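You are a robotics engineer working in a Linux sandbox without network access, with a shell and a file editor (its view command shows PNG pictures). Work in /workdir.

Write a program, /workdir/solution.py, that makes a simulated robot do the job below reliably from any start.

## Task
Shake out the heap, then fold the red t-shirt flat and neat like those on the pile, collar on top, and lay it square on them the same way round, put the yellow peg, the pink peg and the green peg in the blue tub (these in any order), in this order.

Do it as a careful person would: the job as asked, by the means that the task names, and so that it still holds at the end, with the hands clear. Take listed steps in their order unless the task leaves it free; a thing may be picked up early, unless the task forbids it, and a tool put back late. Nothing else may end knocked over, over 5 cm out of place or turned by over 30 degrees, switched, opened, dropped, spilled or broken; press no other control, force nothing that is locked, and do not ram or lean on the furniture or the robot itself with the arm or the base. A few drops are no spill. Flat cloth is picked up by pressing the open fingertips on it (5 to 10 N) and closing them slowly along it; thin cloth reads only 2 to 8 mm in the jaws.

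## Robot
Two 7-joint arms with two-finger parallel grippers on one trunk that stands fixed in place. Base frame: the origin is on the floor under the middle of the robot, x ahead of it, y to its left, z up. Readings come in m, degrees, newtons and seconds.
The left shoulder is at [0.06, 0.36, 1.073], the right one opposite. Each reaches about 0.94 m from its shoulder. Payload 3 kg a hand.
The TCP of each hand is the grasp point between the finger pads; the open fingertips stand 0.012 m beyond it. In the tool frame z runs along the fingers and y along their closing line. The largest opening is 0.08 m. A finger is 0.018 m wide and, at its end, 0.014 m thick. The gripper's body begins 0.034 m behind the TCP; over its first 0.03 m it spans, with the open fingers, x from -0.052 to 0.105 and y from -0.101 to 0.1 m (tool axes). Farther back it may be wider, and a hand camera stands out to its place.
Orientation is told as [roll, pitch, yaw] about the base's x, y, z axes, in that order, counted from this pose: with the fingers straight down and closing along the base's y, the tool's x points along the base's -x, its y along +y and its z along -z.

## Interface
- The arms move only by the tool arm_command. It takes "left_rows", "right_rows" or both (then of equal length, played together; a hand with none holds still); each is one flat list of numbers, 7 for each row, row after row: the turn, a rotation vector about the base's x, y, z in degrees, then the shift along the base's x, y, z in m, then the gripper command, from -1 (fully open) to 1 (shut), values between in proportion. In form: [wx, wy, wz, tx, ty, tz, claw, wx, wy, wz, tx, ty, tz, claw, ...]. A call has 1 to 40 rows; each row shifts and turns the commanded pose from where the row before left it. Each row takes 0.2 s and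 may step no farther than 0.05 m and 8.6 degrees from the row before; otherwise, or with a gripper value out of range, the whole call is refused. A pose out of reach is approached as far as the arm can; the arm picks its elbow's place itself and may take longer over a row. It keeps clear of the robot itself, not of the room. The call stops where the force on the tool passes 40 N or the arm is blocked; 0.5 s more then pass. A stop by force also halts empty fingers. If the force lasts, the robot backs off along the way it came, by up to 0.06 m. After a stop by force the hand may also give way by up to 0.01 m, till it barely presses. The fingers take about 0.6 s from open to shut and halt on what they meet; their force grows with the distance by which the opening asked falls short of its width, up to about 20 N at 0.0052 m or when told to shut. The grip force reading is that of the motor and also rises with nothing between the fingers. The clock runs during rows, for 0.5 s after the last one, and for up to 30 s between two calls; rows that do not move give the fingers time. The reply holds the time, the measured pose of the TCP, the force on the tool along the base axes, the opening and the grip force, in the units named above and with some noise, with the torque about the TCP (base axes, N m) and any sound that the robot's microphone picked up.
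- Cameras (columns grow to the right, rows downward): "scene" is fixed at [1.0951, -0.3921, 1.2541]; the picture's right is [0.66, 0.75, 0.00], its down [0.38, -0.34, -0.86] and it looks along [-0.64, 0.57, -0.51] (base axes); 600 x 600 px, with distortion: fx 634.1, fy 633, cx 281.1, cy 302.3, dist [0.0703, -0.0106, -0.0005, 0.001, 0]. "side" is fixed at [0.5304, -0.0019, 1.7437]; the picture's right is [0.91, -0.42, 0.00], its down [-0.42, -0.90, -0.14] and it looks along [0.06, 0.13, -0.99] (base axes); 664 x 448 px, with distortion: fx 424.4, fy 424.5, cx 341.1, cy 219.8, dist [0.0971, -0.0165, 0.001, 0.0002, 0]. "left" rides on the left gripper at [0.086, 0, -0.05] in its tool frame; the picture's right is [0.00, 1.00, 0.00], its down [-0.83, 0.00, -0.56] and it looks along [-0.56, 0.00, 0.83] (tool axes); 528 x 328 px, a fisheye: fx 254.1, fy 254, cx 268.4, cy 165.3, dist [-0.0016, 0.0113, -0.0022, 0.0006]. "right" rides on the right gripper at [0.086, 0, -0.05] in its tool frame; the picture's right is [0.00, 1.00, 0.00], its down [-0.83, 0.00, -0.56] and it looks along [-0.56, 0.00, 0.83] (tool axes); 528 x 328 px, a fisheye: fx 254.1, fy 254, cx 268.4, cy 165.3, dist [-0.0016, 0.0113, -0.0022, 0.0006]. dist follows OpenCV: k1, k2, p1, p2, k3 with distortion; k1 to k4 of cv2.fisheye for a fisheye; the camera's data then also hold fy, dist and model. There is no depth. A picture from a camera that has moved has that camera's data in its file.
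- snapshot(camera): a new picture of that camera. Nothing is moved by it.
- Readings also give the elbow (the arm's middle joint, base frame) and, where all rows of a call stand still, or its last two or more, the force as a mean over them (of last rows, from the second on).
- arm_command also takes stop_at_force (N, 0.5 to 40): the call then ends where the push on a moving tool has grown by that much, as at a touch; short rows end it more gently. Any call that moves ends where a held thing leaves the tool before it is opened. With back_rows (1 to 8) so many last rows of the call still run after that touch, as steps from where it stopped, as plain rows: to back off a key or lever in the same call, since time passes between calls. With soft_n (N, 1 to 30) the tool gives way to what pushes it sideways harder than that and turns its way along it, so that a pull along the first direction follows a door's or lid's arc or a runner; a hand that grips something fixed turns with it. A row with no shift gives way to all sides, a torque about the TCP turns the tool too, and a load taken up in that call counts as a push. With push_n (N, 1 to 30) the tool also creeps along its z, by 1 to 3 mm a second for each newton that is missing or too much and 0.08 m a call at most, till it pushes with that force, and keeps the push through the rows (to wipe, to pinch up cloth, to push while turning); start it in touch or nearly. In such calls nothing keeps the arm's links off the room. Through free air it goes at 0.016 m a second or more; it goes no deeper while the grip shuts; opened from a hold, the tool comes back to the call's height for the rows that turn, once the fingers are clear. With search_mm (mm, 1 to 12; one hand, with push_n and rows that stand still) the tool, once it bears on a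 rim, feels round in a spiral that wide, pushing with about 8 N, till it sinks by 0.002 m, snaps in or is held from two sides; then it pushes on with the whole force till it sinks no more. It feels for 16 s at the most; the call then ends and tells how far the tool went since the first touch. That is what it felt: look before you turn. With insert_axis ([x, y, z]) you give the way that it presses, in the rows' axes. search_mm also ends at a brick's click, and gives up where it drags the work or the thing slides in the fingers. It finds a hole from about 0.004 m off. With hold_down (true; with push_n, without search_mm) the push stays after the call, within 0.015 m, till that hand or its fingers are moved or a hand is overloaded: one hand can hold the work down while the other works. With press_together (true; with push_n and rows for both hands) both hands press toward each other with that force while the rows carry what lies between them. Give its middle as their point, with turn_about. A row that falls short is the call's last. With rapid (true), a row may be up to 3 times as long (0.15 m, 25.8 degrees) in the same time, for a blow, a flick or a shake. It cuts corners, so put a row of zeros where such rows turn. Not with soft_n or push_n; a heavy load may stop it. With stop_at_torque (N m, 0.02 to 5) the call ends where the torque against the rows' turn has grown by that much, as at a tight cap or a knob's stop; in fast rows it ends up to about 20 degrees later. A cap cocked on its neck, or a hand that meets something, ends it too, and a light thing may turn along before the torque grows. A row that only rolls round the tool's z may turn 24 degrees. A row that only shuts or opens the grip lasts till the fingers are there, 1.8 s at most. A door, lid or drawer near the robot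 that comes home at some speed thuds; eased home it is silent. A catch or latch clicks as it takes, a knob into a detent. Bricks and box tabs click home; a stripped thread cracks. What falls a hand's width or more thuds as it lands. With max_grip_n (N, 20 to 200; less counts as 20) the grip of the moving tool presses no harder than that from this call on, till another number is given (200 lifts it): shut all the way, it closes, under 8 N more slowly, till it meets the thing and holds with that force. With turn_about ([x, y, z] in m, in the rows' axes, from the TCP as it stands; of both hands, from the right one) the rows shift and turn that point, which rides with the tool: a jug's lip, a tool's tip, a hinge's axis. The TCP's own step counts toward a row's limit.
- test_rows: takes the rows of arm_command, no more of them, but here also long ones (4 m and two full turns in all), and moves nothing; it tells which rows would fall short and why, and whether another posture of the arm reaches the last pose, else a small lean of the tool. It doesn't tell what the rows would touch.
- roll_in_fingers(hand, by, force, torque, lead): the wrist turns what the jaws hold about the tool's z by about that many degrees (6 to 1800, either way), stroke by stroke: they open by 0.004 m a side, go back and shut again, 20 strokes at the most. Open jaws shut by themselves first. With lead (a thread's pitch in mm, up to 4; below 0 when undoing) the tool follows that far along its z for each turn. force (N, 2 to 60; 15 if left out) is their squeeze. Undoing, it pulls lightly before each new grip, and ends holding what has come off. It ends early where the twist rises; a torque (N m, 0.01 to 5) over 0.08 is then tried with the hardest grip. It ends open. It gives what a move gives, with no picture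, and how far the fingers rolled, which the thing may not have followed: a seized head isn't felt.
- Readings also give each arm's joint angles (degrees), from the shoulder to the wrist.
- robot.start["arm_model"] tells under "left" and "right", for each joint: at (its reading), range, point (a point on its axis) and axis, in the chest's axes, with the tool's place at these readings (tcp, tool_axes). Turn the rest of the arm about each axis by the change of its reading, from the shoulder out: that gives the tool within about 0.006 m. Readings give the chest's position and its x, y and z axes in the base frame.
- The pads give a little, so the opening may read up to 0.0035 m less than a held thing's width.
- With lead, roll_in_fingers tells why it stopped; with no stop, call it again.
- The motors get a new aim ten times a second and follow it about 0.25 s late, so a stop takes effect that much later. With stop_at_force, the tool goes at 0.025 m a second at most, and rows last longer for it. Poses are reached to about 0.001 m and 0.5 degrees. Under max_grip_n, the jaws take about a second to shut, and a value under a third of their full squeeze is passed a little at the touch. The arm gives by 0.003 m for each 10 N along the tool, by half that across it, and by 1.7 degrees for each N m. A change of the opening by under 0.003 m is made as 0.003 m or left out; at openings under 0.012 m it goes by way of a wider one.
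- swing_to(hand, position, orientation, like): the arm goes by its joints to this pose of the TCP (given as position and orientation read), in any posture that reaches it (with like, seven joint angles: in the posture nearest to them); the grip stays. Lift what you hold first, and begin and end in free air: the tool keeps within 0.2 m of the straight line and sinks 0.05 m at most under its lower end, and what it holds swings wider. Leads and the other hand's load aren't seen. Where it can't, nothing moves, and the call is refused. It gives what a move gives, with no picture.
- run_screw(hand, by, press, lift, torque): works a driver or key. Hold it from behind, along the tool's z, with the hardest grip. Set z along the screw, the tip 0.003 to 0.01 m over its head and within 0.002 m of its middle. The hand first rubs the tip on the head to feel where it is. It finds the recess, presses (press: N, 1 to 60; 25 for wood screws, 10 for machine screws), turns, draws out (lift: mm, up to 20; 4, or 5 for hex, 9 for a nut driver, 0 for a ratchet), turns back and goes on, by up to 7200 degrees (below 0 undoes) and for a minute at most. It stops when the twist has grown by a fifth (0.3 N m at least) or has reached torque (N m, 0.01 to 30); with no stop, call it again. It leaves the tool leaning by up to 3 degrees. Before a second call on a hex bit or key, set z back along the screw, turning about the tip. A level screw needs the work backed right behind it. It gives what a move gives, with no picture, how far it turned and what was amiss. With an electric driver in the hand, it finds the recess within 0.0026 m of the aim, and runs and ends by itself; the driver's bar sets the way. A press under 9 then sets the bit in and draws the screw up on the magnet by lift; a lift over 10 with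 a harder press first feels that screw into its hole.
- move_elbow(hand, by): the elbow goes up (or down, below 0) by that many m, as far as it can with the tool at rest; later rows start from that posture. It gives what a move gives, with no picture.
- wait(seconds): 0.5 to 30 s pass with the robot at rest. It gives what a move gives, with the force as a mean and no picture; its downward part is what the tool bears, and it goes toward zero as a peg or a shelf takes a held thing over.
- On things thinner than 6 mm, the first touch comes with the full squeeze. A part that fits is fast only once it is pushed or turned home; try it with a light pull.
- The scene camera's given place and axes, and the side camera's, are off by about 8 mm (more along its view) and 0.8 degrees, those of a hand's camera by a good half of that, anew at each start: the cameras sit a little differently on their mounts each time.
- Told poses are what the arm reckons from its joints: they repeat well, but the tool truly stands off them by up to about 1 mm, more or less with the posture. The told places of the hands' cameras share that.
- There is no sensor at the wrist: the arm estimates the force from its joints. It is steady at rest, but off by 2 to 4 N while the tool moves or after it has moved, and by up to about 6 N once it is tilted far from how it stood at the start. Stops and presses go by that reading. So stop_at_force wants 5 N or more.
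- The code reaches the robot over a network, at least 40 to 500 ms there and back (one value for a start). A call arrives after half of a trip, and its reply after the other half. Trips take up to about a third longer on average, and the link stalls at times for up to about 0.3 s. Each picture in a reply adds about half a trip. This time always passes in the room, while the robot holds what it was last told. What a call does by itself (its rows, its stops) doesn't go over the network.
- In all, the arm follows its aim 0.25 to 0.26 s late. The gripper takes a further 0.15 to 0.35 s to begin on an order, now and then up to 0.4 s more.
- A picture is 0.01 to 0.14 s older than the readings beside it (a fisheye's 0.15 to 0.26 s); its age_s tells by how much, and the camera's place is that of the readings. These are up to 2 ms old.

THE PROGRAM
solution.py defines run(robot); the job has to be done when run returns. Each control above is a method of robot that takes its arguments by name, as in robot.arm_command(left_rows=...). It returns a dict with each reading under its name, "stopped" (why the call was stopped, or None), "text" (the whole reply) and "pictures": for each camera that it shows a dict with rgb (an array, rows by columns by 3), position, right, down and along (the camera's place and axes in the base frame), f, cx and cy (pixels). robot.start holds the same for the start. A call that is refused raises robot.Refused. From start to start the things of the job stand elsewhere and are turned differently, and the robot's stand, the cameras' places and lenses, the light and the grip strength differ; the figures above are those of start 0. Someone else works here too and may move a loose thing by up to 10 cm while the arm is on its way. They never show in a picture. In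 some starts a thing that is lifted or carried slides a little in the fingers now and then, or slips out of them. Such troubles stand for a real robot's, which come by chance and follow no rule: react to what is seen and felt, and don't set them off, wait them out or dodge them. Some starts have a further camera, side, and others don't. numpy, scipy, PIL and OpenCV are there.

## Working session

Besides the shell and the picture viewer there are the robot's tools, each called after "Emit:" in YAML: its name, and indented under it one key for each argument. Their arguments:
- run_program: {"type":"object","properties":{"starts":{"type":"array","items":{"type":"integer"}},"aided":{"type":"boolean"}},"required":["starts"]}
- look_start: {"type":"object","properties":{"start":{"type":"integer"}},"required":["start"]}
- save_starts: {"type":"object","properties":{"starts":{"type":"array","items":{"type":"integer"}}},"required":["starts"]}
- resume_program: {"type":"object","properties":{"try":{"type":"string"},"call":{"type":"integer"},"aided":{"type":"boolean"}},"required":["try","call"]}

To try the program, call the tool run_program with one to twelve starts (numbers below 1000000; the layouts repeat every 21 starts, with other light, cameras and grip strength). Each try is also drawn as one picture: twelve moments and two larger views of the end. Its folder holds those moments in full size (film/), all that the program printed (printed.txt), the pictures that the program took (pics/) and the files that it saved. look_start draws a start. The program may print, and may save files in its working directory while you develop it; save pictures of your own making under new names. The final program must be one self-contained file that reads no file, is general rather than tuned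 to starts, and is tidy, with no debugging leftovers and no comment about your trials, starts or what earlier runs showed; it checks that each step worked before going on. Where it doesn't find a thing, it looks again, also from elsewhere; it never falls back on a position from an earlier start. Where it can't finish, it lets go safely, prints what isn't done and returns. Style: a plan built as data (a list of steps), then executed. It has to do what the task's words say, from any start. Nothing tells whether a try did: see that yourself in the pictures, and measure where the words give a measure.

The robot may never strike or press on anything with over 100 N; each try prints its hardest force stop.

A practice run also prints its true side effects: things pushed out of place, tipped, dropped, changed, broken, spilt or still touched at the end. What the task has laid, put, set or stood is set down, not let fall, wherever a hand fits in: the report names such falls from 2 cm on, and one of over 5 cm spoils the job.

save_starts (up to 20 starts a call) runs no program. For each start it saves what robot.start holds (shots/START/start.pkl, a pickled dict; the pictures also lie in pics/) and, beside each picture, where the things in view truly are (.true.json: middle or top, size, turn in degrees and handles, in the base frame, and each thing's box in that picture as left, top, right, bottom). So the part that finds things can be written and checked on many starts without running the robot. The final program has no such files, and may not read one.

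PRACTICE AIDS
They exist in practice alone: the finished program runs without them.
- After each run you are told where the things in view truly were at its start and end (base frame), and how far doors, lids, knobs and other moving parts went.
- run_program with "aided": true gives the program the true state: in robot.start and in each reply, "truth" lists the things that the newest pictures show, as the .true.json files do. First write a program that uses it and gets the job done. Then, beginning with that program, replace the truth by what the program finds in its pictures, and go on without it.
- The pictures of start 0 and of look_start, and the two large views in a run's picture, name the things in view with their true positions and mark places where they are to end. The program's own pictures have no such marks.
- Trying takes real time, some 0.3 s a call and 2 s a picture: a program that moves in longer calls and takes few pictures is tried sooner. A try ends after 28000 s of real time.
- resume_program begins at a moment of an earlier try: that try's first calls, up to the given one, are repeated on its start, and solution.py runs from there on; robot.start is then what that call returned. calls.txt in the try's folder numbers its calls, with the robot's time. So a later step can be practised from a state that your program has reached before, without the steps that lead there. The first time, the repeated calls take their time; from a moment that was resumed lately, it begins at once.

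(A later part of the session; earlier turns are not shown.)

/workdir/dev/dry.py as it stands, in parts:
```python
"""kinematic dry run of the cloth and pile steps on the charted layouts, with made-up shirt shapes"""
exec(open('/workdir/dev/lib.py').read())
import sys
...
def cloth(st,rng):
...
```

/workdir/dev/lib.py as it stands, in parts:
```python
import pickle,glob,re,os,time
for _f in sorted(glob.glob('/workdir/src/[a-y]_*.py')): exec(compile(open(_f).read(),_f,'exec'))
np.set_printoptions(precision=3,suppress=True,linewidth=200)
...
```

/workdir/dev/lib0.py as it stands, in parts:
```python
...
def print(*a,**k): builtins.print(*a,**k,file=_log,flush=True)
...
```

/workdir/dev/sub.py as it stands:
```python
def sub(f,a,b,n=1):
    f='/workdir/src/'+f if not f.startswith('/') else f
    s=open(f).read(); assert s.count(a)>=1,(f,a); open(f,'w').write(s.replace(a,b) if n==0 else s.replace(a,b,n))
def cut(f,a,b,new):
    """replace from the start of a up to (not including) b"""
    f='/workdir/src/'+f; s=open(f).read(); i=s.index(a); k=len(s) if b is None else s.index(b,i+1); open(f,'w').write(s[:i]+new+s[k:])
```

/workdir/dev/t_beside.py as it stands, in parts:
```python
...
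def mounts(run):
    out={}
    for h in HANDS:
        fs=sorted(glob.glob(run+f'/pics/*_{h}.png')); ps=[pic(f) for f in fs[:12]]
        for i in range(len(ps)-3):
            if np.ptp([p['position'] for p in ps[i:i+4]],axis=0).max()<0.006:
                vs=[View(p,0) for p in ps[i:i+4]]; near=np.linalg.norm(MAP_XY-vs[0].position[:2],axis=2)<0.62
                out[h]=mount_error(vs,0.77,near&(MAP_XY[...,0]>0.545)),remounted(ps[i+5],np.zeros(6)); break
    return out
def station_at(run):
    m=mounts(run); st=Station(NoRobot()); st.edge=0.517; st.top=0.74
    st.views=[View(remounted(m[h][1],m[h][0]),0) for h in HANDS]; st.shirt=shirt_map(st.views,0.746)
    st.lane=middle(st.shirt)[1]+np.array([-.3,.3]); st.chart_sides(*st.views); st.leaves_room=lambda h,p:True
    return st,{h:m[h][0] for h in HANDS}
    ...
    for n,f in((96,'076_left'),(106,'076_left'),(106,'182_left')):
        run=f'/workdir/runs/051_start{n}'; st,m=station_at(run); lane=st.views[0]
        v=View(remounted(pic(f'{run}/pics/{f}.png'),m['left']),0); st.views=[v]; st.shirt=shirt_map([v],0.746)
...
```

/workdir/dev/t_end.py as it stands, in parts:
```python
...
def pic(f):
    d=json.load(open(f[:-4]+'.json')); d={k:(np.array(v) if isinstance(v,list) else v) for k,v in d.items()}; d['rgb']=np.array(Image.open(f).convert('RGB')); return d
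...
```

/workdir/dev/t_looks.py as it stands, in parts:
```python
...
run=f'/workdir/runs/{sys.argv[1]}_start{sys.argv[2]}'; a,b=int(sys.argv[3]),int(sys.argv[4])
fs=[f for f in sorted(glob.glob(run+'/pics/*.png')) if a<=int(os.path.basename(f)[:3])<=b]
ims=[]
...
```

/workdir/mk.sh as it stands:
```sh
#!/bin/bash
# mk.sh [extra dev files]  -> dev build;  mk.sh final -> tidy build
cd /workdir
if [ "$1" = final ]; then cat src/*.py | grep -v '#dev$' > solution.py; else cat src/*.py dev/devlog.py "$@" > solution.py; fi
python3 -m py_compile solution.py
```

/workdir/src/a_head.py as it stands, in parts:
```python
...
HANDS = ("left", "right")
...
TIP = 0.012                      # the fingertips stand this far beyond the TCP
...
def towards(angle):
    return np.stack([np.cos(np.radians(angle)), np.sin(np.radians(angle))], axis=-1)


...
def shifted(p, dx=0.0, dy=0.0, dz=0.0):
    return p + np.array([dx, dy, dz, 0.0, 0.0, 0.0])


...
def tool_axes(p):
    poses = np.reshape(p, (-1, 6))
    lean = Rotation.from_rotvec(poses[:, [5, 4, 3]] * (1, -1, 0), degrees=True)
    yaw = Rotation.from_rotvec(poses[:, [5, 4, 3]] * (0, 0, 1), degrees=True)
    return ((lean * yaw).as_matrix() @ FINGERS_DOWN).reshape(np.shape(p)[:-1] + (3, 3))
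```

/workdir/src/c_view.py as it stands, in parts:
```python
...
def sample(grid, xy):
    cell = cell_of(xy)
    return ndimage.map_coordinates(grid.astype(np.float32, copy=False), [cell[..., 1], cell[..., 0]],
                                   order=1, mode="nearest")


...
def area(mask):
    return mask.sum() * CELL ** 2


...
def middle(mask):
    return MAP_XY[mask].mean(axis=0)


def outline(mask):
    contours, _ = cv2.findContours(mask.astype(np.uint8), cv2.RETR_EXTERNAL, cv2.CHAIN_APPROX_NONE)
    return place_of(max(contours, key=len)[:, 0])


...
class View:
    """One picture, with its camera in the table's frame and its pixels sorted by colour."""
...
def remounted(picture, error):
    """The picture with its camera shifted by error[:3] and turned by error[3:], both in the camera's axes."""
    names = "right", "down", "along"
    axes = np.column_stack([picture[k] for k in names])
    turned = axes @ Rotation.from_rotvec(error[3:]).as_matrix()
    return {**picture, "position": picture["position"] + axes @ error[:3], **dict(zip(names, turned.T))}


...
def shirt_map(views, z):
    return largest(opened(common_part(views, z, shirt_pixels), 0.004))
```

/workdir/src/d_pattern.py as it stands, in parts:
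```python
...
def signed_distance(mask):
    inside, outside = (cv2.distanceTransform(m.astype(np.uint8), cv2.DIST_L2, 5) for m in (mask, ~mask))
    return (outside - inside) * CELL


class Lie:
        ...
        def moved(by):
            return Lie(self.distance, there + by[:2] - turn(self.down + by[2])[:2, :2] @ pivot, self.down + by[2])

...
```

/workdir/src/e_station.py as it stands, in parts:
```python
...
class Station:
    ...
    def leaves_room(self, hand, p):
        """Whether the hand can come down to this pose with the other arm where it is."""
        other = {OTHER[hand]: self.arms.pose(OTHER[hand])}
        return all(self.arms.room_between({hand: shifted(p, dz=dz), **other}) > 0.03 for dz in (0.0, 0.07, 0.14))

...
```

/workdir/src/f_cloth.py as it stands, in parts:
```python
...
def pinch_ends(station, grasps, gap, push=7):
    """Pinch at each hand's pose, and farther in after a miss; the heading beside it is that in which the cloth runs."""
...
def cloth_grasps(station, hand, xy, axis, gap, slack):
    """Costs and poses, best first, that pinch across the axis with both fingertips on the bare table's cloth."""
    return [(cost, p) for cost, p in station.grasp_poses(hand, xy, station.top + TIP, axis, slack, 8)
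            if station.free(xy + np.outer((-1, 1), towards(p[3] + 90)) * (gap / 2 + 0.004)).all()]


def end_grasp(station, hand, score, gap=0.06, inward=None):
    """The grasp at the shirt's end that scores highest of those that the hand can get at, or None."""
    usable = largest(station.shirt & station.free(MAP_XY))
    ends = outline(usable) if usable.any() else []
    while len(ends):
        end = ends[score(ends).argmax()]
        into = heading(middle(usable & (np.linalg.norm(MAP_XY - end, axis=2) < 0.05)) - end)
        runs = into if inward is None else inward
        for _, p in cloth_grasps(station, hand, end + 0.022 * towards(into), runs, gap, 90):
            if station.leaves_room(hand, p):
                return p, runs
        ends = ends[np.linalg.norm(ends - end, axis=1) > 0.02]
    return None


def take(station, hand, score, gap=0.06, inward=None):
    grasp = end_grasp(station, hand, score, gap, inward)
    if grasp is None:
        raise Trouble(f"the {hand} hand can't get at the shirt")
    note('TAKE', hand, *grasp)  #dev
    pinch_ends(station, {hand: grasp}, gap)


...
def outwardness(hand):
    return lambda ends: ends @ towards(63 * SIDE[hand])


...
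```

View /workdir/dev/m.jpg

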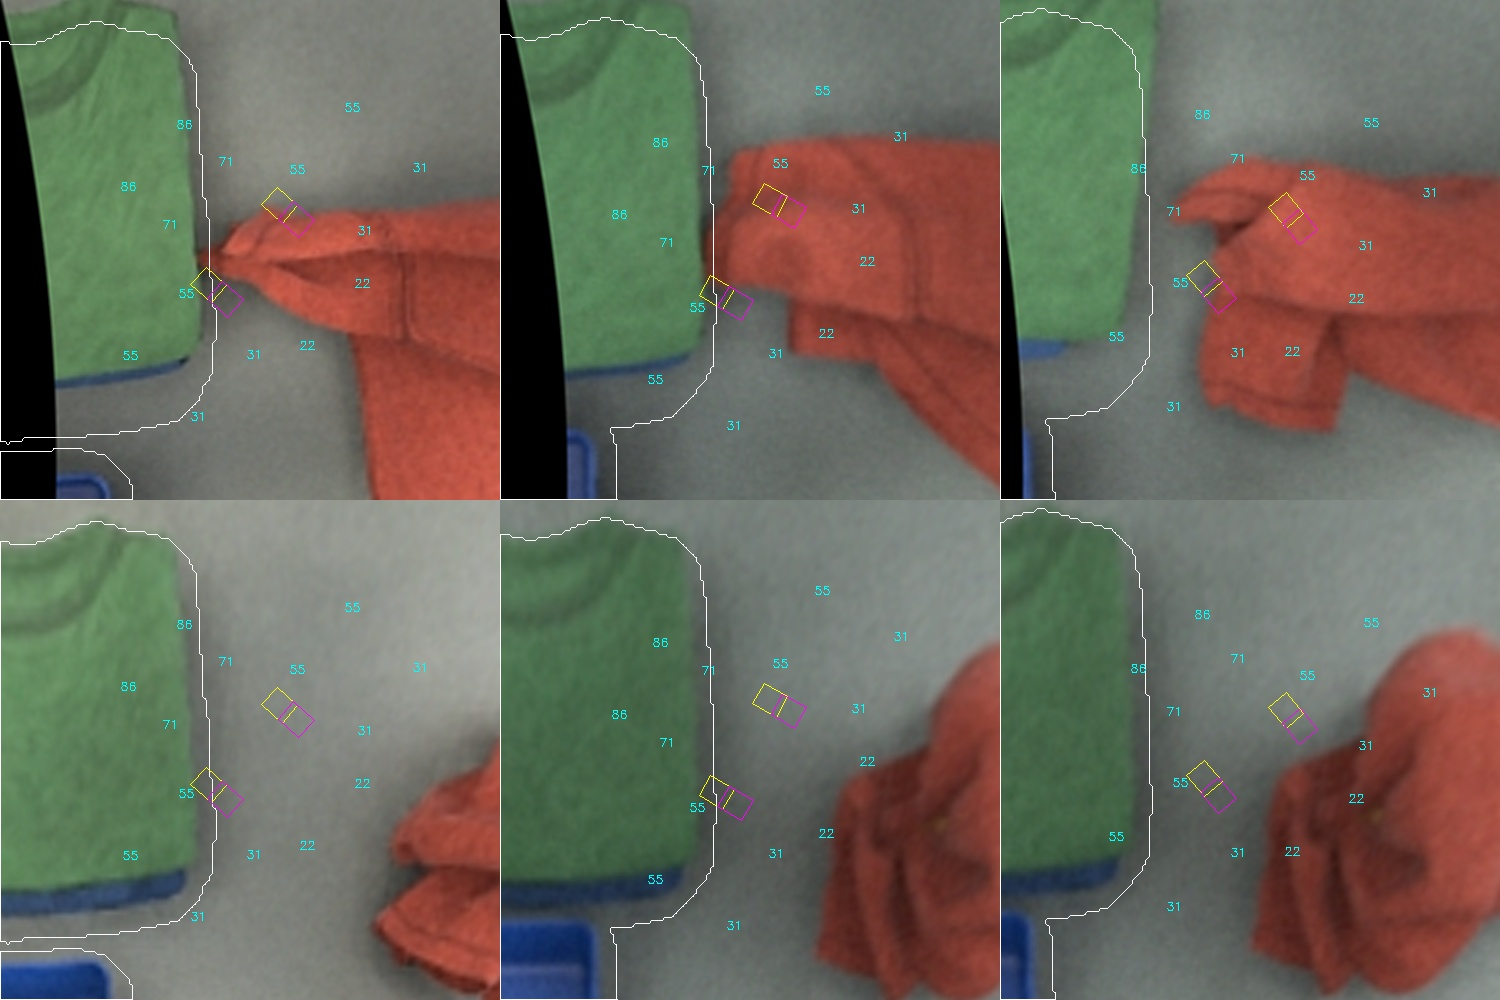

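```bash
cd /workdir; python3 - <<'E'
exec(open('dev/sub.py').read())
sub('f_cloth.py','''def end_grasp(station, hand, score, gap=0.06, inward=None):''','''def fingertip_corners(p, gap):
    return p[:3] + np.array([[x, y * (gap / 2 + 0.014), TIP] for x in (-0.009, 0.009) for y in (-1, 1)]) @ tool_axes(p).T


def end_grasp(station, hand, score, gap=0.06, inward=None):''')
sub('f_cloth.py','''        for _, p in cloth_grasps(station, hand, end + 0.022 * towards(into), runs, gap, 90):
            if station.leaves_room(hand, p):
                return p, runs
''','''        for depth in (0.022, 0.03, 0.038):
            for _, p in cloth_grasps(station, hand, end + depth * towards(into), runs, gap, 90):
                if not sample(station.heights, fingertip_corners(p, gap)).any() and station.leaves_room(hand, p):
                    return p, runs
''')
E
cat > dev/t_ends.py <<'E'
import sys
__name__='x'
exec(open('/workdir/dev/t_beside.py').read())
new=end_grasp
s=open('/workdir/old/src_050/f_cloth.py').read(); exec(s[s.index('def end_grasp'):s.index('def take(')].replace('def end_grasp','def old'))
def row(tag,st,hand):
    sc=outwardness(hand); tip=sc(outline(st.shirt)).max(); r=[]
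    for f in (old,new):
        g=f(st,hand,sc,0.05)
        r.append(None if g is None else (round(float(tip-sc(g[0][None,:2])[0]),3),g[0][[0,1,3]].round(3).tolist(),round(float(sample(signed_distance(st.heights>0),fingertip_corners(g[0],0.05)).min()),3)))
    print(tag,hand,'same' if r[0]==r[1] else 'DIFF',r[0],'' if r[0]==r[1] else r[1],flush=True)
for n in sys.argv[1:]:
    if int(n)>90:
        run=f'/workdir/runs/051_start{n}'; st,m=station_at(run); fs=sorted(glob.glob(run+'/pics/*.png')); idx={int(os.path.basename(f)[:3]) for f in fs}
        for f in fs:
            k=int(os.path.basename(f)[:3]); hand=os.path.basename(f)[4:-4]
            if hand not in HANDS or k-1 in idx or k+1 in idx: continue
            p=pic(f)
            if abs(p['right'][0])<0.99 or p['position'][2]<1.2: continue
            st.views=[View(remounted(p,m[hand]),0)]; st.shirt=shirt_map(st.views,0.746)
            if area(st.shirt)>0.05 and middle(st.shirt)[0]>0.72: row(f'{n} {k}',st,hand)
E
(python3 dev/t_ends.py 95 96 97 98 99 101 > /tmp/a.txt & python3 dev/t_ends.py 102 103 104 105 106 > /tmp/b.txt; wait); cat /tmp/a.txt /tmp/b.txt
```

```text
95 80 left DIFF (0.024, [0.821, 0.022, -172.888], 0.048) (0.029, [0.829, 0.013, -179.853], 0.056)
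96 76 left DIFF (0.025, [0.81, 0.088, -131.708], -0.013) (0.04, [0.806, 0.073, -131.708], 0.003)
96 133 left DIFF (0.021, [0.819, 0.083, -133.138], -0.007) (0.046, [0.813, 0.058, -142.493], 0.017)
96 220 left DIFF (0.024, [0.811, 0.089, -133.441], -0.013) (0.04, [0.807, 0.073, -133.441], 0.003)
97 78 left same (0.022, [0.802, 0.188, -116.611], 0.06) 
97 93 right DIFF (0.045, [0.852, -0.245, -73.492], 0.026) (0.046, [0.854, -0.242, -75.113], 0.03)
98 75 left same (0.021, [0.799, 0.116, -101.827], 0.038) 
98 91 right DIFF (0.037, [0.824, -0.292, -82.609], 0.03) (0.041, [0.817, -0.29, -74.805], 0.027)
99 76 left same (0.024, [0.825, 0.205, -94.559], 0.013) 
99 91 right DIFF (0.068, [0.816, -0.114, -68.879], 0.038) (0.055, [0.825, -0.124, -75.951], 0.029)
101 78 left same (0.02, [0.847, 0.144, -140.858], 0.054) 
101 101 right DIFF (0.053, [0.808, -0.211, -77.403], 0.026) (0.055, [0.798, -0.214, -76.983], 0.024)
101 116 right DIFF (0.05, [0.806, -0.205, -68.281], 0.027) (0.045, [0.803, -0.212, -76.754], 0.025)
102 75 left same (0.022, [0.792, 0.074, -112.421], 0.072) 
102 90 right same (0.022, [0.799, -0.312, -83.4], 0.026) 
103 76 left same (0.022, [0.795, 0.225, -94.1], 0.045) 
104 76 left DIFF (0.059, [0.824, 0.083, -146.717], 0.017) (0.053, [0.822, 0.09, -144.686], 0.012)
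104 92 right same (0.022, [0.82, -0.297, -73.842], 0.05) 
105 77 left DIFF (0.026, [0.749, 0.079, -103.509], -0.007) (0.026, [0.749, 0.079, -118.509], 0.004)
105 105 left DIFF (0.033, [0.813, 0.023, -166.253], 0.01) (0.038, [0.816, 0.016, -167.89], 0.017)
105 133 left same (0.02, [0.794, 0.038, -119.628], 0.02) 
105 161 left same (0.018, [0.807, 0.026, -157.875], 0.007) 
105 174 right DIFF (0.031, [0.818, -0.324, -85.518], 0.026) (0.035, [0.814, -0.32, -84.259], 0.028)
106 76 left DIFF (0.036, [0.813, 0.109, -119.979], -0.01) (0.053, [0.804, 0.095, -96.452], 0.02)
106 99 right DIFF (0.033, [0.813, -0.28, -83.341], 0.026) (0.036, [0.81, -0.278, -81.544], 0.026)
106 114 right DIFF (0.032, [0.805, -0.278, -84.383], 0.028) (0.035, [0.803, -0.276, -85.097], 0.03)
106 182 left DIFF (0.053, [0.808, 0.07, -140.053], 0.023) (0.048, [0.825, 0.068, -142.717], 0.025)
106 202 right same (0.022, [0.809, -0.283, -88.85], 0.026) 
106 228 left same (0.019, [0.794, 0.086, -85.691], 0.032) 
106 241 right DIFF (0.03, [0.818, -0.28, -86.259], 0.029) (0.035, [0.813, -0.276, -86.068], 0.033)
```

```bash
cd /workdir; python3 - <<'E'
exec(open('dev/sub.py').read())
sub('f_cloth.py','''        for depth in (0.022, 0.03, 0.038):
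            for _, p in cloth_grasps(station, hand, end + depth * towards(into), runs, gap, 90):
                if not sample(station.heights, fingertip_corners(p, gap)).any() and station.leaves_room(hand, p):
                    return p, runs
''','''        for _, nearest in cloth_grasps(station, hand, end + 0.022 * towards(into), runs, gap, 90):
            for deeper in np.arange(0.0, 0.017, 0.004):
                p = shifted(nearest, *deeper * towards(into))
                if not sample(station.heights, fingertip_corners(p, gap)).any() and station.leaves_room(hand, p):
                    return p, runs
''')
E
(python3 dev/t_ends.py 95 96 97 98 99 101 > /tmp/a.txt & python3 dev/t_ends.py 102 103 104 105 106 > /tmp/b.txt; wait); cat /tmp/a.txt /tmp/b.txt | grep -c same;  cat /tmp/a.txt /tmp/b.txt | grep DIFF; sed -n '/^def fingertip_corners/,/^def take/p' src/f_cloth.py
```

```text
25
96 76 left DIFF (0.025, [0.81, 0.088, -131.708], -0.013) (0.04, [0.806, 0.073, -131.708], 0.003)
96 133 left DIFF (0.021, [0.819, 0.083, -133.138], -0.007) (0.029, [0.817, 0.075, -133.138], 0.003)
96 220 left DIFF (0.024, [0.811, 0.089, -133.441], -0.013) (0.04, [0.807, 0.073, -133.441], 0.003)
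105 77 left DIFF (0.026, [0.749, 0.079, -103.509], -0.007) (0.038, [0.746, 0.067, -103.509], 0.006)
106 76 left DIFF (0.036, [0.813, 0.109, -119.979], -0.01) (0.042, [0.819, 0.099, -119.979], 0.003)
def fingertip_corners(p, gap):
    return p[:3] + np.array([[x, y * (gap / 2 + 0.014), TIP] for x in (-0.009, 0.009) for y in (-1, 1)]) @ tool_axes(p).T


def end_grasp(station, hand, score, gap=0.06, inward=None):
    """The grasp at the shirt's end that scores highest of those that the hand can get at, or None."""
    usable = largest(station.shirt & station.free(MAP_XY))
    ends = outline(usable) if usable.any() else []
    while len(ends):
        end = ends[score(ends).argmax()]
        into = heading(middle(usable & (np.linalg.norm(MAP_XY - end, axis=2) < 0.05)) - end)
        runs = into if inward is None else inward
        for _, nearest in cloth_grasps(station, hand, end + 0.022 * towards(into), runs, gap, 90):
            for deeper in np.arange(0.0, 0.017, 0.004):
                p = shifted(nearest, *deeper * towards(into))
                if not sample(station.heights, fingertip_corners(p, gap)).any() and station.leaves_room(hand, p):
                    return p, runs
        ends = ends[np.linalg.norm(ends - end, axis=1) > 0.02]
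    return None


def take(station, hand, score, gap=0.06, inward=None):
```

```bash
cd /workdir; python3 - <<'E'
exec(open('dev/sub.py').read())
sub('f_cloth.py','''def fingertip_corners(p, gap):
    return p[:3] + np.array([[x, y * (gap / 2 + 0.014), TIP] for x in (-0.009, 0.009) for y in (-1, 1)]) @ tool_axes(p).T
''','''def off_things(station, p, gap, inward):
    """The pose, moved a little inward if need be, that has no corner of a fingertip over anything; or None."""
    corners = np.array([[x, y * (gap / 2 + 0.014), TIP] for x in (-0.009, 0.009) for y in (-1, 1)]) @ tool_axes(p).T
    poses = (shifted(p, *deeper * towards(inward)) for deeper in np.arange(0.0, 0.017, 0.004))
    return next((moved for moved in poses if not sample(station.heights, moved[:3] + corners).any()), None)
''')
sub('f_cloth.py','''        for _, nearest in cloth_grasps(station, hand, end + 0.022 * towards(into), runs, gap, 90):
            for deeper in np.arange(0.0, 0.017, 0.004):
                p = shifted(nearest, *deeper * towards(into))
                if not sample(station.heights, fingertip_corners(p, gap)).any() and station.leaves_room(hand, p):
                    return p, runs
''','''        for _, p in cloth_grasps(station, hand, end + 0.022 * towards(into), runs, gap, 90):
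            p = off_things(station, p, gap, into)
            if p is not None and station.leaves_room(hand, p):
                return p, runs
''')
E
sed -i 's/^new=end_grasp/new=end_grasp\ndef fingertip_corners(p, gap): return p[:3] + np.array([[x, y * (gap \/ 2 + 0.014), TIP] for x in (-0.009, 0.009) for y in (-1, 1)]) @ tool_axes(p).T/' dev/t_ends.py
(python3 dev/t_ends.py 95 96 97 98 99 101 > /tmp/a.txt & python3 dev/t_ends.py 102 103 104 105 106 > /tmp/b.txt; wait); cat /tmp/a.txt /tmp/b.txt | grep -c same;  cat /tmp/a.txt /tmp/b.txt | grep DIFF
for f in runs/047_start*/log.txt; do awk -v f=$f '/^STEP/{s=$0} /passed its limit/{print f, "|", substr(s,1,45), "|", substr($0,1,150)}' $f; done | head -20
```

```text
25
96 76 left DIFF (0.025, [0.81, 0.088, -131.708], -0.013) (0.04, [0.806, 0.073, -131.708], 0.003)
96 133 left DIFF (0.021, [0.819, 0.083, -133.138], -0.007) (0.029, [0.817, 0.075, -133.138], 0.003)
96 220 left DIFF (0.024, [0.811, 0.089, -133.441], -0.013) (0.04, [0.807, 0.073, -133.441], 0.003)
105 77 left DIFF (0.026, [0.749, 0.079, -103.509], -0.007) (0.038, [0.746, 0.067, -103.509], 0.006)
106 76 left DIFF (0.036, [0.813, 0.109, -119.979], -0.01) (0.042, [0.819, 0.099, -119.979], 0.003)
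runs/047_start63/log.txt | STEP shake out the heap 895.5 |   #364 t=970.1 w=4646 {'push_n': 7.0} R[ 0.589 -0.222  0.752][ 0  0 75]F[-0.5 -1.7  3.8] 3.8mm 3.0N E[ 0.3  -0.32  1.29] J[  9  34   5 125  -8  21 -56
runs/047_start64/log.txt | STEP shake out the heap 176.3 |   #136 t=348.1 w=2334 {'push_n': 7.0} L[0.55  0.011 0.753][0 0 0]F[ 1.  -1.2  1.3] 18.6mm 0.1N E[0.29 0.23 1.26] J[ 28  40   7 113 -10  28  42] stoppe
runs/047_start64/log.txt | STEP shake out the heap 496.1 |   #210 t=534.7 w=3404 {'push_n': 7.0} L[ 0.699 -0.02   0.753][   0    0 -120]F[1.6 2.1 2.9] 15.2mm 1.2N E[0.34 0.22 1.15] J[ 24  61  10  71 -12  48 -8
runs/047_start68/log.txt | STEP bring the pile within reach 307.4 |   #116 t=334.9 w=1993  L[0.85  0.384 0.792][  0 -12  -4]F[-2.6 -2.1  4.3] 80.0mm 0.0N E[0.37 0.39 1.16] J[ -9  60  10  70 -11  39   0] stopped in row 
runs/047_start68/log.txt | STEP bring the pile within reach 307.4 |   #128 t=358.4 w=2023  L[0.85  0.382 0.792][  0 -12  -2]F[-2.5 -1.3  5.5] 80.0mm 0.0N E[0.37 0.39 1.16] J[ -8  60   9  70 -11  39   1] stopped in row 
runs/047_start69/log.txt | STEP shake out the heap 15.0 |   #35 t=83.2 w=478 {'push_n': 7.0} R[ 0.719 -0.165  0.752][  0   0 104]F[-2.5  0.8  0.8] 20.3mm 0.2N E[ 0.35 -0.3   1.21] J[ 10  51   8  91 -10  39 -8
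runs/047_start70/log.txt | STEP bring the pile within reach 265.6 |   #117 t=289.5 w=1919  L[0.838 0.321 0.79 ][  0 -12  20]F[0.3 0.4 5.3] 79.4mm 0.0N E[0.37 0.34 1.17] J[  2  58   1  73 -10  38  31] stopped in row 3 (
runs/047_start73/log.txt | STEP shake out the heap 15.1 |   #49 t=117.5 w=710 {'push_n': 7.0} L[ 0.655 -0.054  0.751][ 0  0 15]F[-0.7  1.1  2.2] 24.8mm 0.1N E[0.32 0.19 1.17] J[32 57  4 78 -5 45 52] stopped i
runs/047_start78/log.txt | STEP lay a shoulder of the shirt bare 822.0 |   #337 t=830.1 w=4452 {'push_n': 7.0} L[0.81  0.198 0.755][   0   18 -107]F[ 0.2  1.1 -0.2] 5.0mm 31.1N E[0.38 0.3  1.12] J[  6  68  16  59 -39  59 -7
```

```bash
cd /workdir; (timeout 200 python3 dev/dry.py 0 2>&1 | cut -c1-200 | tail -15 & timeout 200 python3 dev/dry.py 15 2>&1 | cut -c1-200 | tail -15; wait)
```

```text
0 lane [-0.366  0.096] edge 0.521 top 0.741 frame -0.8
    no end right left
    no cuff
15 lane [-0.176  0.232] edge 0.515 top 0.740 frame 0.0
```

```bash
cd /workdir; sed 's#/workdir/src/#/workdir/old/src_050/#' dev/lib.py > /tmp/lib_old.py; sed 's#/workdir/dev/lib.py#/tmp/lib_old.py#' dev/dry.py > /tmp/dry_old.py; (python3 /tmp/dry_old.py 0 1 2 3 6 > /tmp/a.txt 2>&1 & python3 dev/dry.py 0 1 2 3 6 > /tmp/b.txt 2>&1; wait); diff /tmp/a.txt /tmp/b.txt && echo identical; cut -c1-170 /tmp/b.txt | head -30
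```

```text
2a3
>     no cuff
0 lane [-0.366  0.096] edge 0.521 top 0.741 frame -0.8
    no end right left
    no cuff
1 lane [-0.33   0.132] edge 0.515 top 0.740 frame 0.2
2 lane [-0.396  0.136] edge 0.519 top 0.740 frame 0.0
3 lane [-0.346  0.184] edge 0.513 top 0.740 frame 0.0
6 lane [-0.366  0.138] edge 0.515 top 0.741 frame 0.8
```

```bash
cd /workdir; sed -n 58,85p dev/dry.py | cut -c1-260
```

```text
    a=st.arms
    for free in HANDS:
      for hand in HANDS:
        st.holds={'left':-90,'right':90}; a.gap={h:0.0 for h in HANDS}; a.at=abreast(st,np.array([st.edge+.14,st.mid]),0.4,0.1); a.span=0.5
        lay_across(st,free); SL=SIDE[free]*SLANT; held=OTHER[free]; c=a.at[held][:2]-0.2*towards(90+SL)*SIDE[held]+0.01*towards(SL); down=SL+SIDE[hand]*(52.8-rng.normal(8,5))
        o=c-turn(down)[:2,:2]@(0.265,-0.047*SIDE[hand])+rng.normal(0,0.006,2)
        st.shirt=shape(o,down)&((MAP_XY-c)@towards(SL)<0.01); f=near_sleeve(st)
        if not f or f[0]!=hand: print('    no sleeve',hand,f); continue
        if not has_end(st,OTHER[hand]): print('    no end',free,hand); continue
        sleeve=f[1]; attempt(keep_end,st,OTHER[hand])
        attempt(take,st, hand, nearness(sleeve.place(CUFF[0], (CUFF[1] + 0.02) * SIDE[hand])), 0.05, sleeve.down - 90 * SIDE[hand])
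        if a.gap[hand]==0: hang(st,0.33,0.03)
    for free in HANDS:
        st.holds={'left':-90,'right':90}; a.gap={h:0.0 for h in HANDS}; a.at=abreast(st,np.array([st.edge+.14,st.mid]),0.4,0.1); a.span=0.5
        lay_across(st,free); SL=SIDE[free]*SLANT; held=OTHER[free]
        c=a.at[held][:2]-0.21*towards(90+SL)*SIDE[held]; o=c+towards(SL)*(0.42-0.285)+rng.normal(0,0.004,2)
        st.shirt=shape(o,180+SL,lambda c:np.maximum(c,(0.11,-9)))&(MAP_XY[...,0]>0.4); st.chest=st.shirt&False
        a.span=0.52; hem=open_hem(st)
        if not hem: print('    no hem',free)
        elif not has_end(st,'left'): print('    no cuff')
        elif free=='left' and not gets_tip(st,'right',hem_corner(hem)): print('    no corner')
        else: attempt(bare_shoulder,st)
    c=a.at['right'][:2]+0.24*towards(90+BACK_SLANT); down=BACK_SLANT-127+rng.normal(0,4)
    o=c-turn(down)[:2,:2]@(0.265,-0.047)+rng.normal(0,0.006,2)
    st.shirt=shape(o,down)&((MAP_XY-c)@towards(BACK_SLANT)>-0.01); a.span=0.37
    if far_shoulder(st): attempt(spread,st)
    else: print('    no shoulder',down); return
    for up,x in((False,0.225),(True,0.235)):
```

```bash
cd /workdir; cp old/src_050/f_cloth.py src/f_cloth.py; python3 - <<'E'
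exec(open('dev/sub.py').read())
sub('f_cloth.py','''def take(station, hand, score, gap=0.06, inward=None):''','''def off_things(station, p, inward, gap):
    """The grasp, moved a little inward if that keeps the fingertips' corners off what stands beside the cloth."""
    room = signed_distance(station.heights > 0)
    corners = np.array([[x, y * (gap / 2 + 0.014), TIP] for x in (-0.009, 0.009) for y in (-1, 1)]) @ tool_axes(p).T
    poses = [shifted(p, *deeper * towards(inward)) for deeper in np.arange(0.0, 0.017, 0.004)]
    return max(poses, key=lambda moved: min(sample(room, moved[:3] + corners).min(), 0.002)), inward


def take(station, hand, score, gap=0.06, inward=None):''')
sub('f_cloth.py','''    pinch_ends(station, {hand: grasp}, gap)
''','''    pinch_ends(station, {hand: off_things(station, *grasp, gap)}, gap)
''')
E
sed -i 's/^new=end_grasp/def new(st,h,sc,gap):\n    g=end_grasp(st,h,sc,gap); return g and off_things(st,*g,gap)/' dev/t_ends.py
(python3 dev/t_ends.py 95 96 97 98 99 101 > /tmp/a.txt & python3 dev/t_ends.py 102 103 104 105 106 > /tmp/b.txt; wait); cat /tmp/a.txt /tmp/b.txt | grep -c same;  cat /tmp/a.txt /tmp/b.txt | grep DIFF
(python3 /tmp/dry_old.py 0 1 15 > /tmp/a.txt 2>&1 & python3 dev/dry.py 0 1 15 > /tmp/b.txt 2>&1; wait); diff /tmp/a.txt /tmp/b.txt && echo identical
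./mk.sh final; diff old/solution_050.py solution.py
```

```text
25
96 76 left DIFF (0.025, [0.81, 0.088, -131.708], -0.013) (0.04, [0.806, 0.073, -131.708], 0.003)
96 133 left DIFF (0.021, [0.819, 0.083, -133.138], -0.007) (0.029, [0.817, 0.075, -133.138], 0.003)
96 220 left DIFF (0.024, [0.811, 0.089, -133.441], -0.013) (0.04, [0.807, 0.073, -133.441], 0.003)
105 77 left DIFF (0.026, [0.749, 0.079, -103.509], -0.007) (0.038, [0.746, 0.067, -103.509], 0.006)
106 76 left DIFF (0.036, [0.813, 0.109, -119.979], -0.01) (0.042, [0.819, 0.099, -119.979], 0.003)
identical
851a852,859
> def off_things(station, p, inward, gap):
>     """The grasp, moved a little inward if that keeps the fingertips' corners off what stands beside the cloth."""
>     room = signed_distance(station.heights > 0)
>     corners = np.array([[x, y * (gap / 2 + 0.014), TIP] for x in (-0.009, 0.009) for y in (-1, 1)]) @ tool_axes(p).T
>     poses = [shifted(p, *deeper * towards(inward)) for deeper in np.arange(0.0, 0.017, 0.004)]
>     return max(poses, key=lambda moved: min(sample(room, moved[:3] + corners).min(), 0.002)), inward
> 
> 
856c864
<     pinch_ends(station, {hand: grasp}, gap)
---
>     pinch_ends(station, {hand: off_things(station, *grasp, gap)}, gap)
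1588a1597,1602
> def behind_pile(station, eye, z):
>     """The map of the level z that the pile covers, as seen from this place."""
>     rim = rim_points(station.pile, PILE_SIZE + 0.01)
>     return polygon(np.vstack([rim, eye[:2] + (rim - eye[:2]) * (eye[2] - z) / (eye[2] - station.top - STACK_HEIGHT)]))
> 
> 
1592a1607,1608
>     if station.pile is not None:
>         cloth |= behind_pile(station, views[0].position, z)
```

```bash
cd /workdir; cp solution.py old/solution_052.py; cp -r src old/src_052; grep -c "#dev" solution.py
```

```text
0
```

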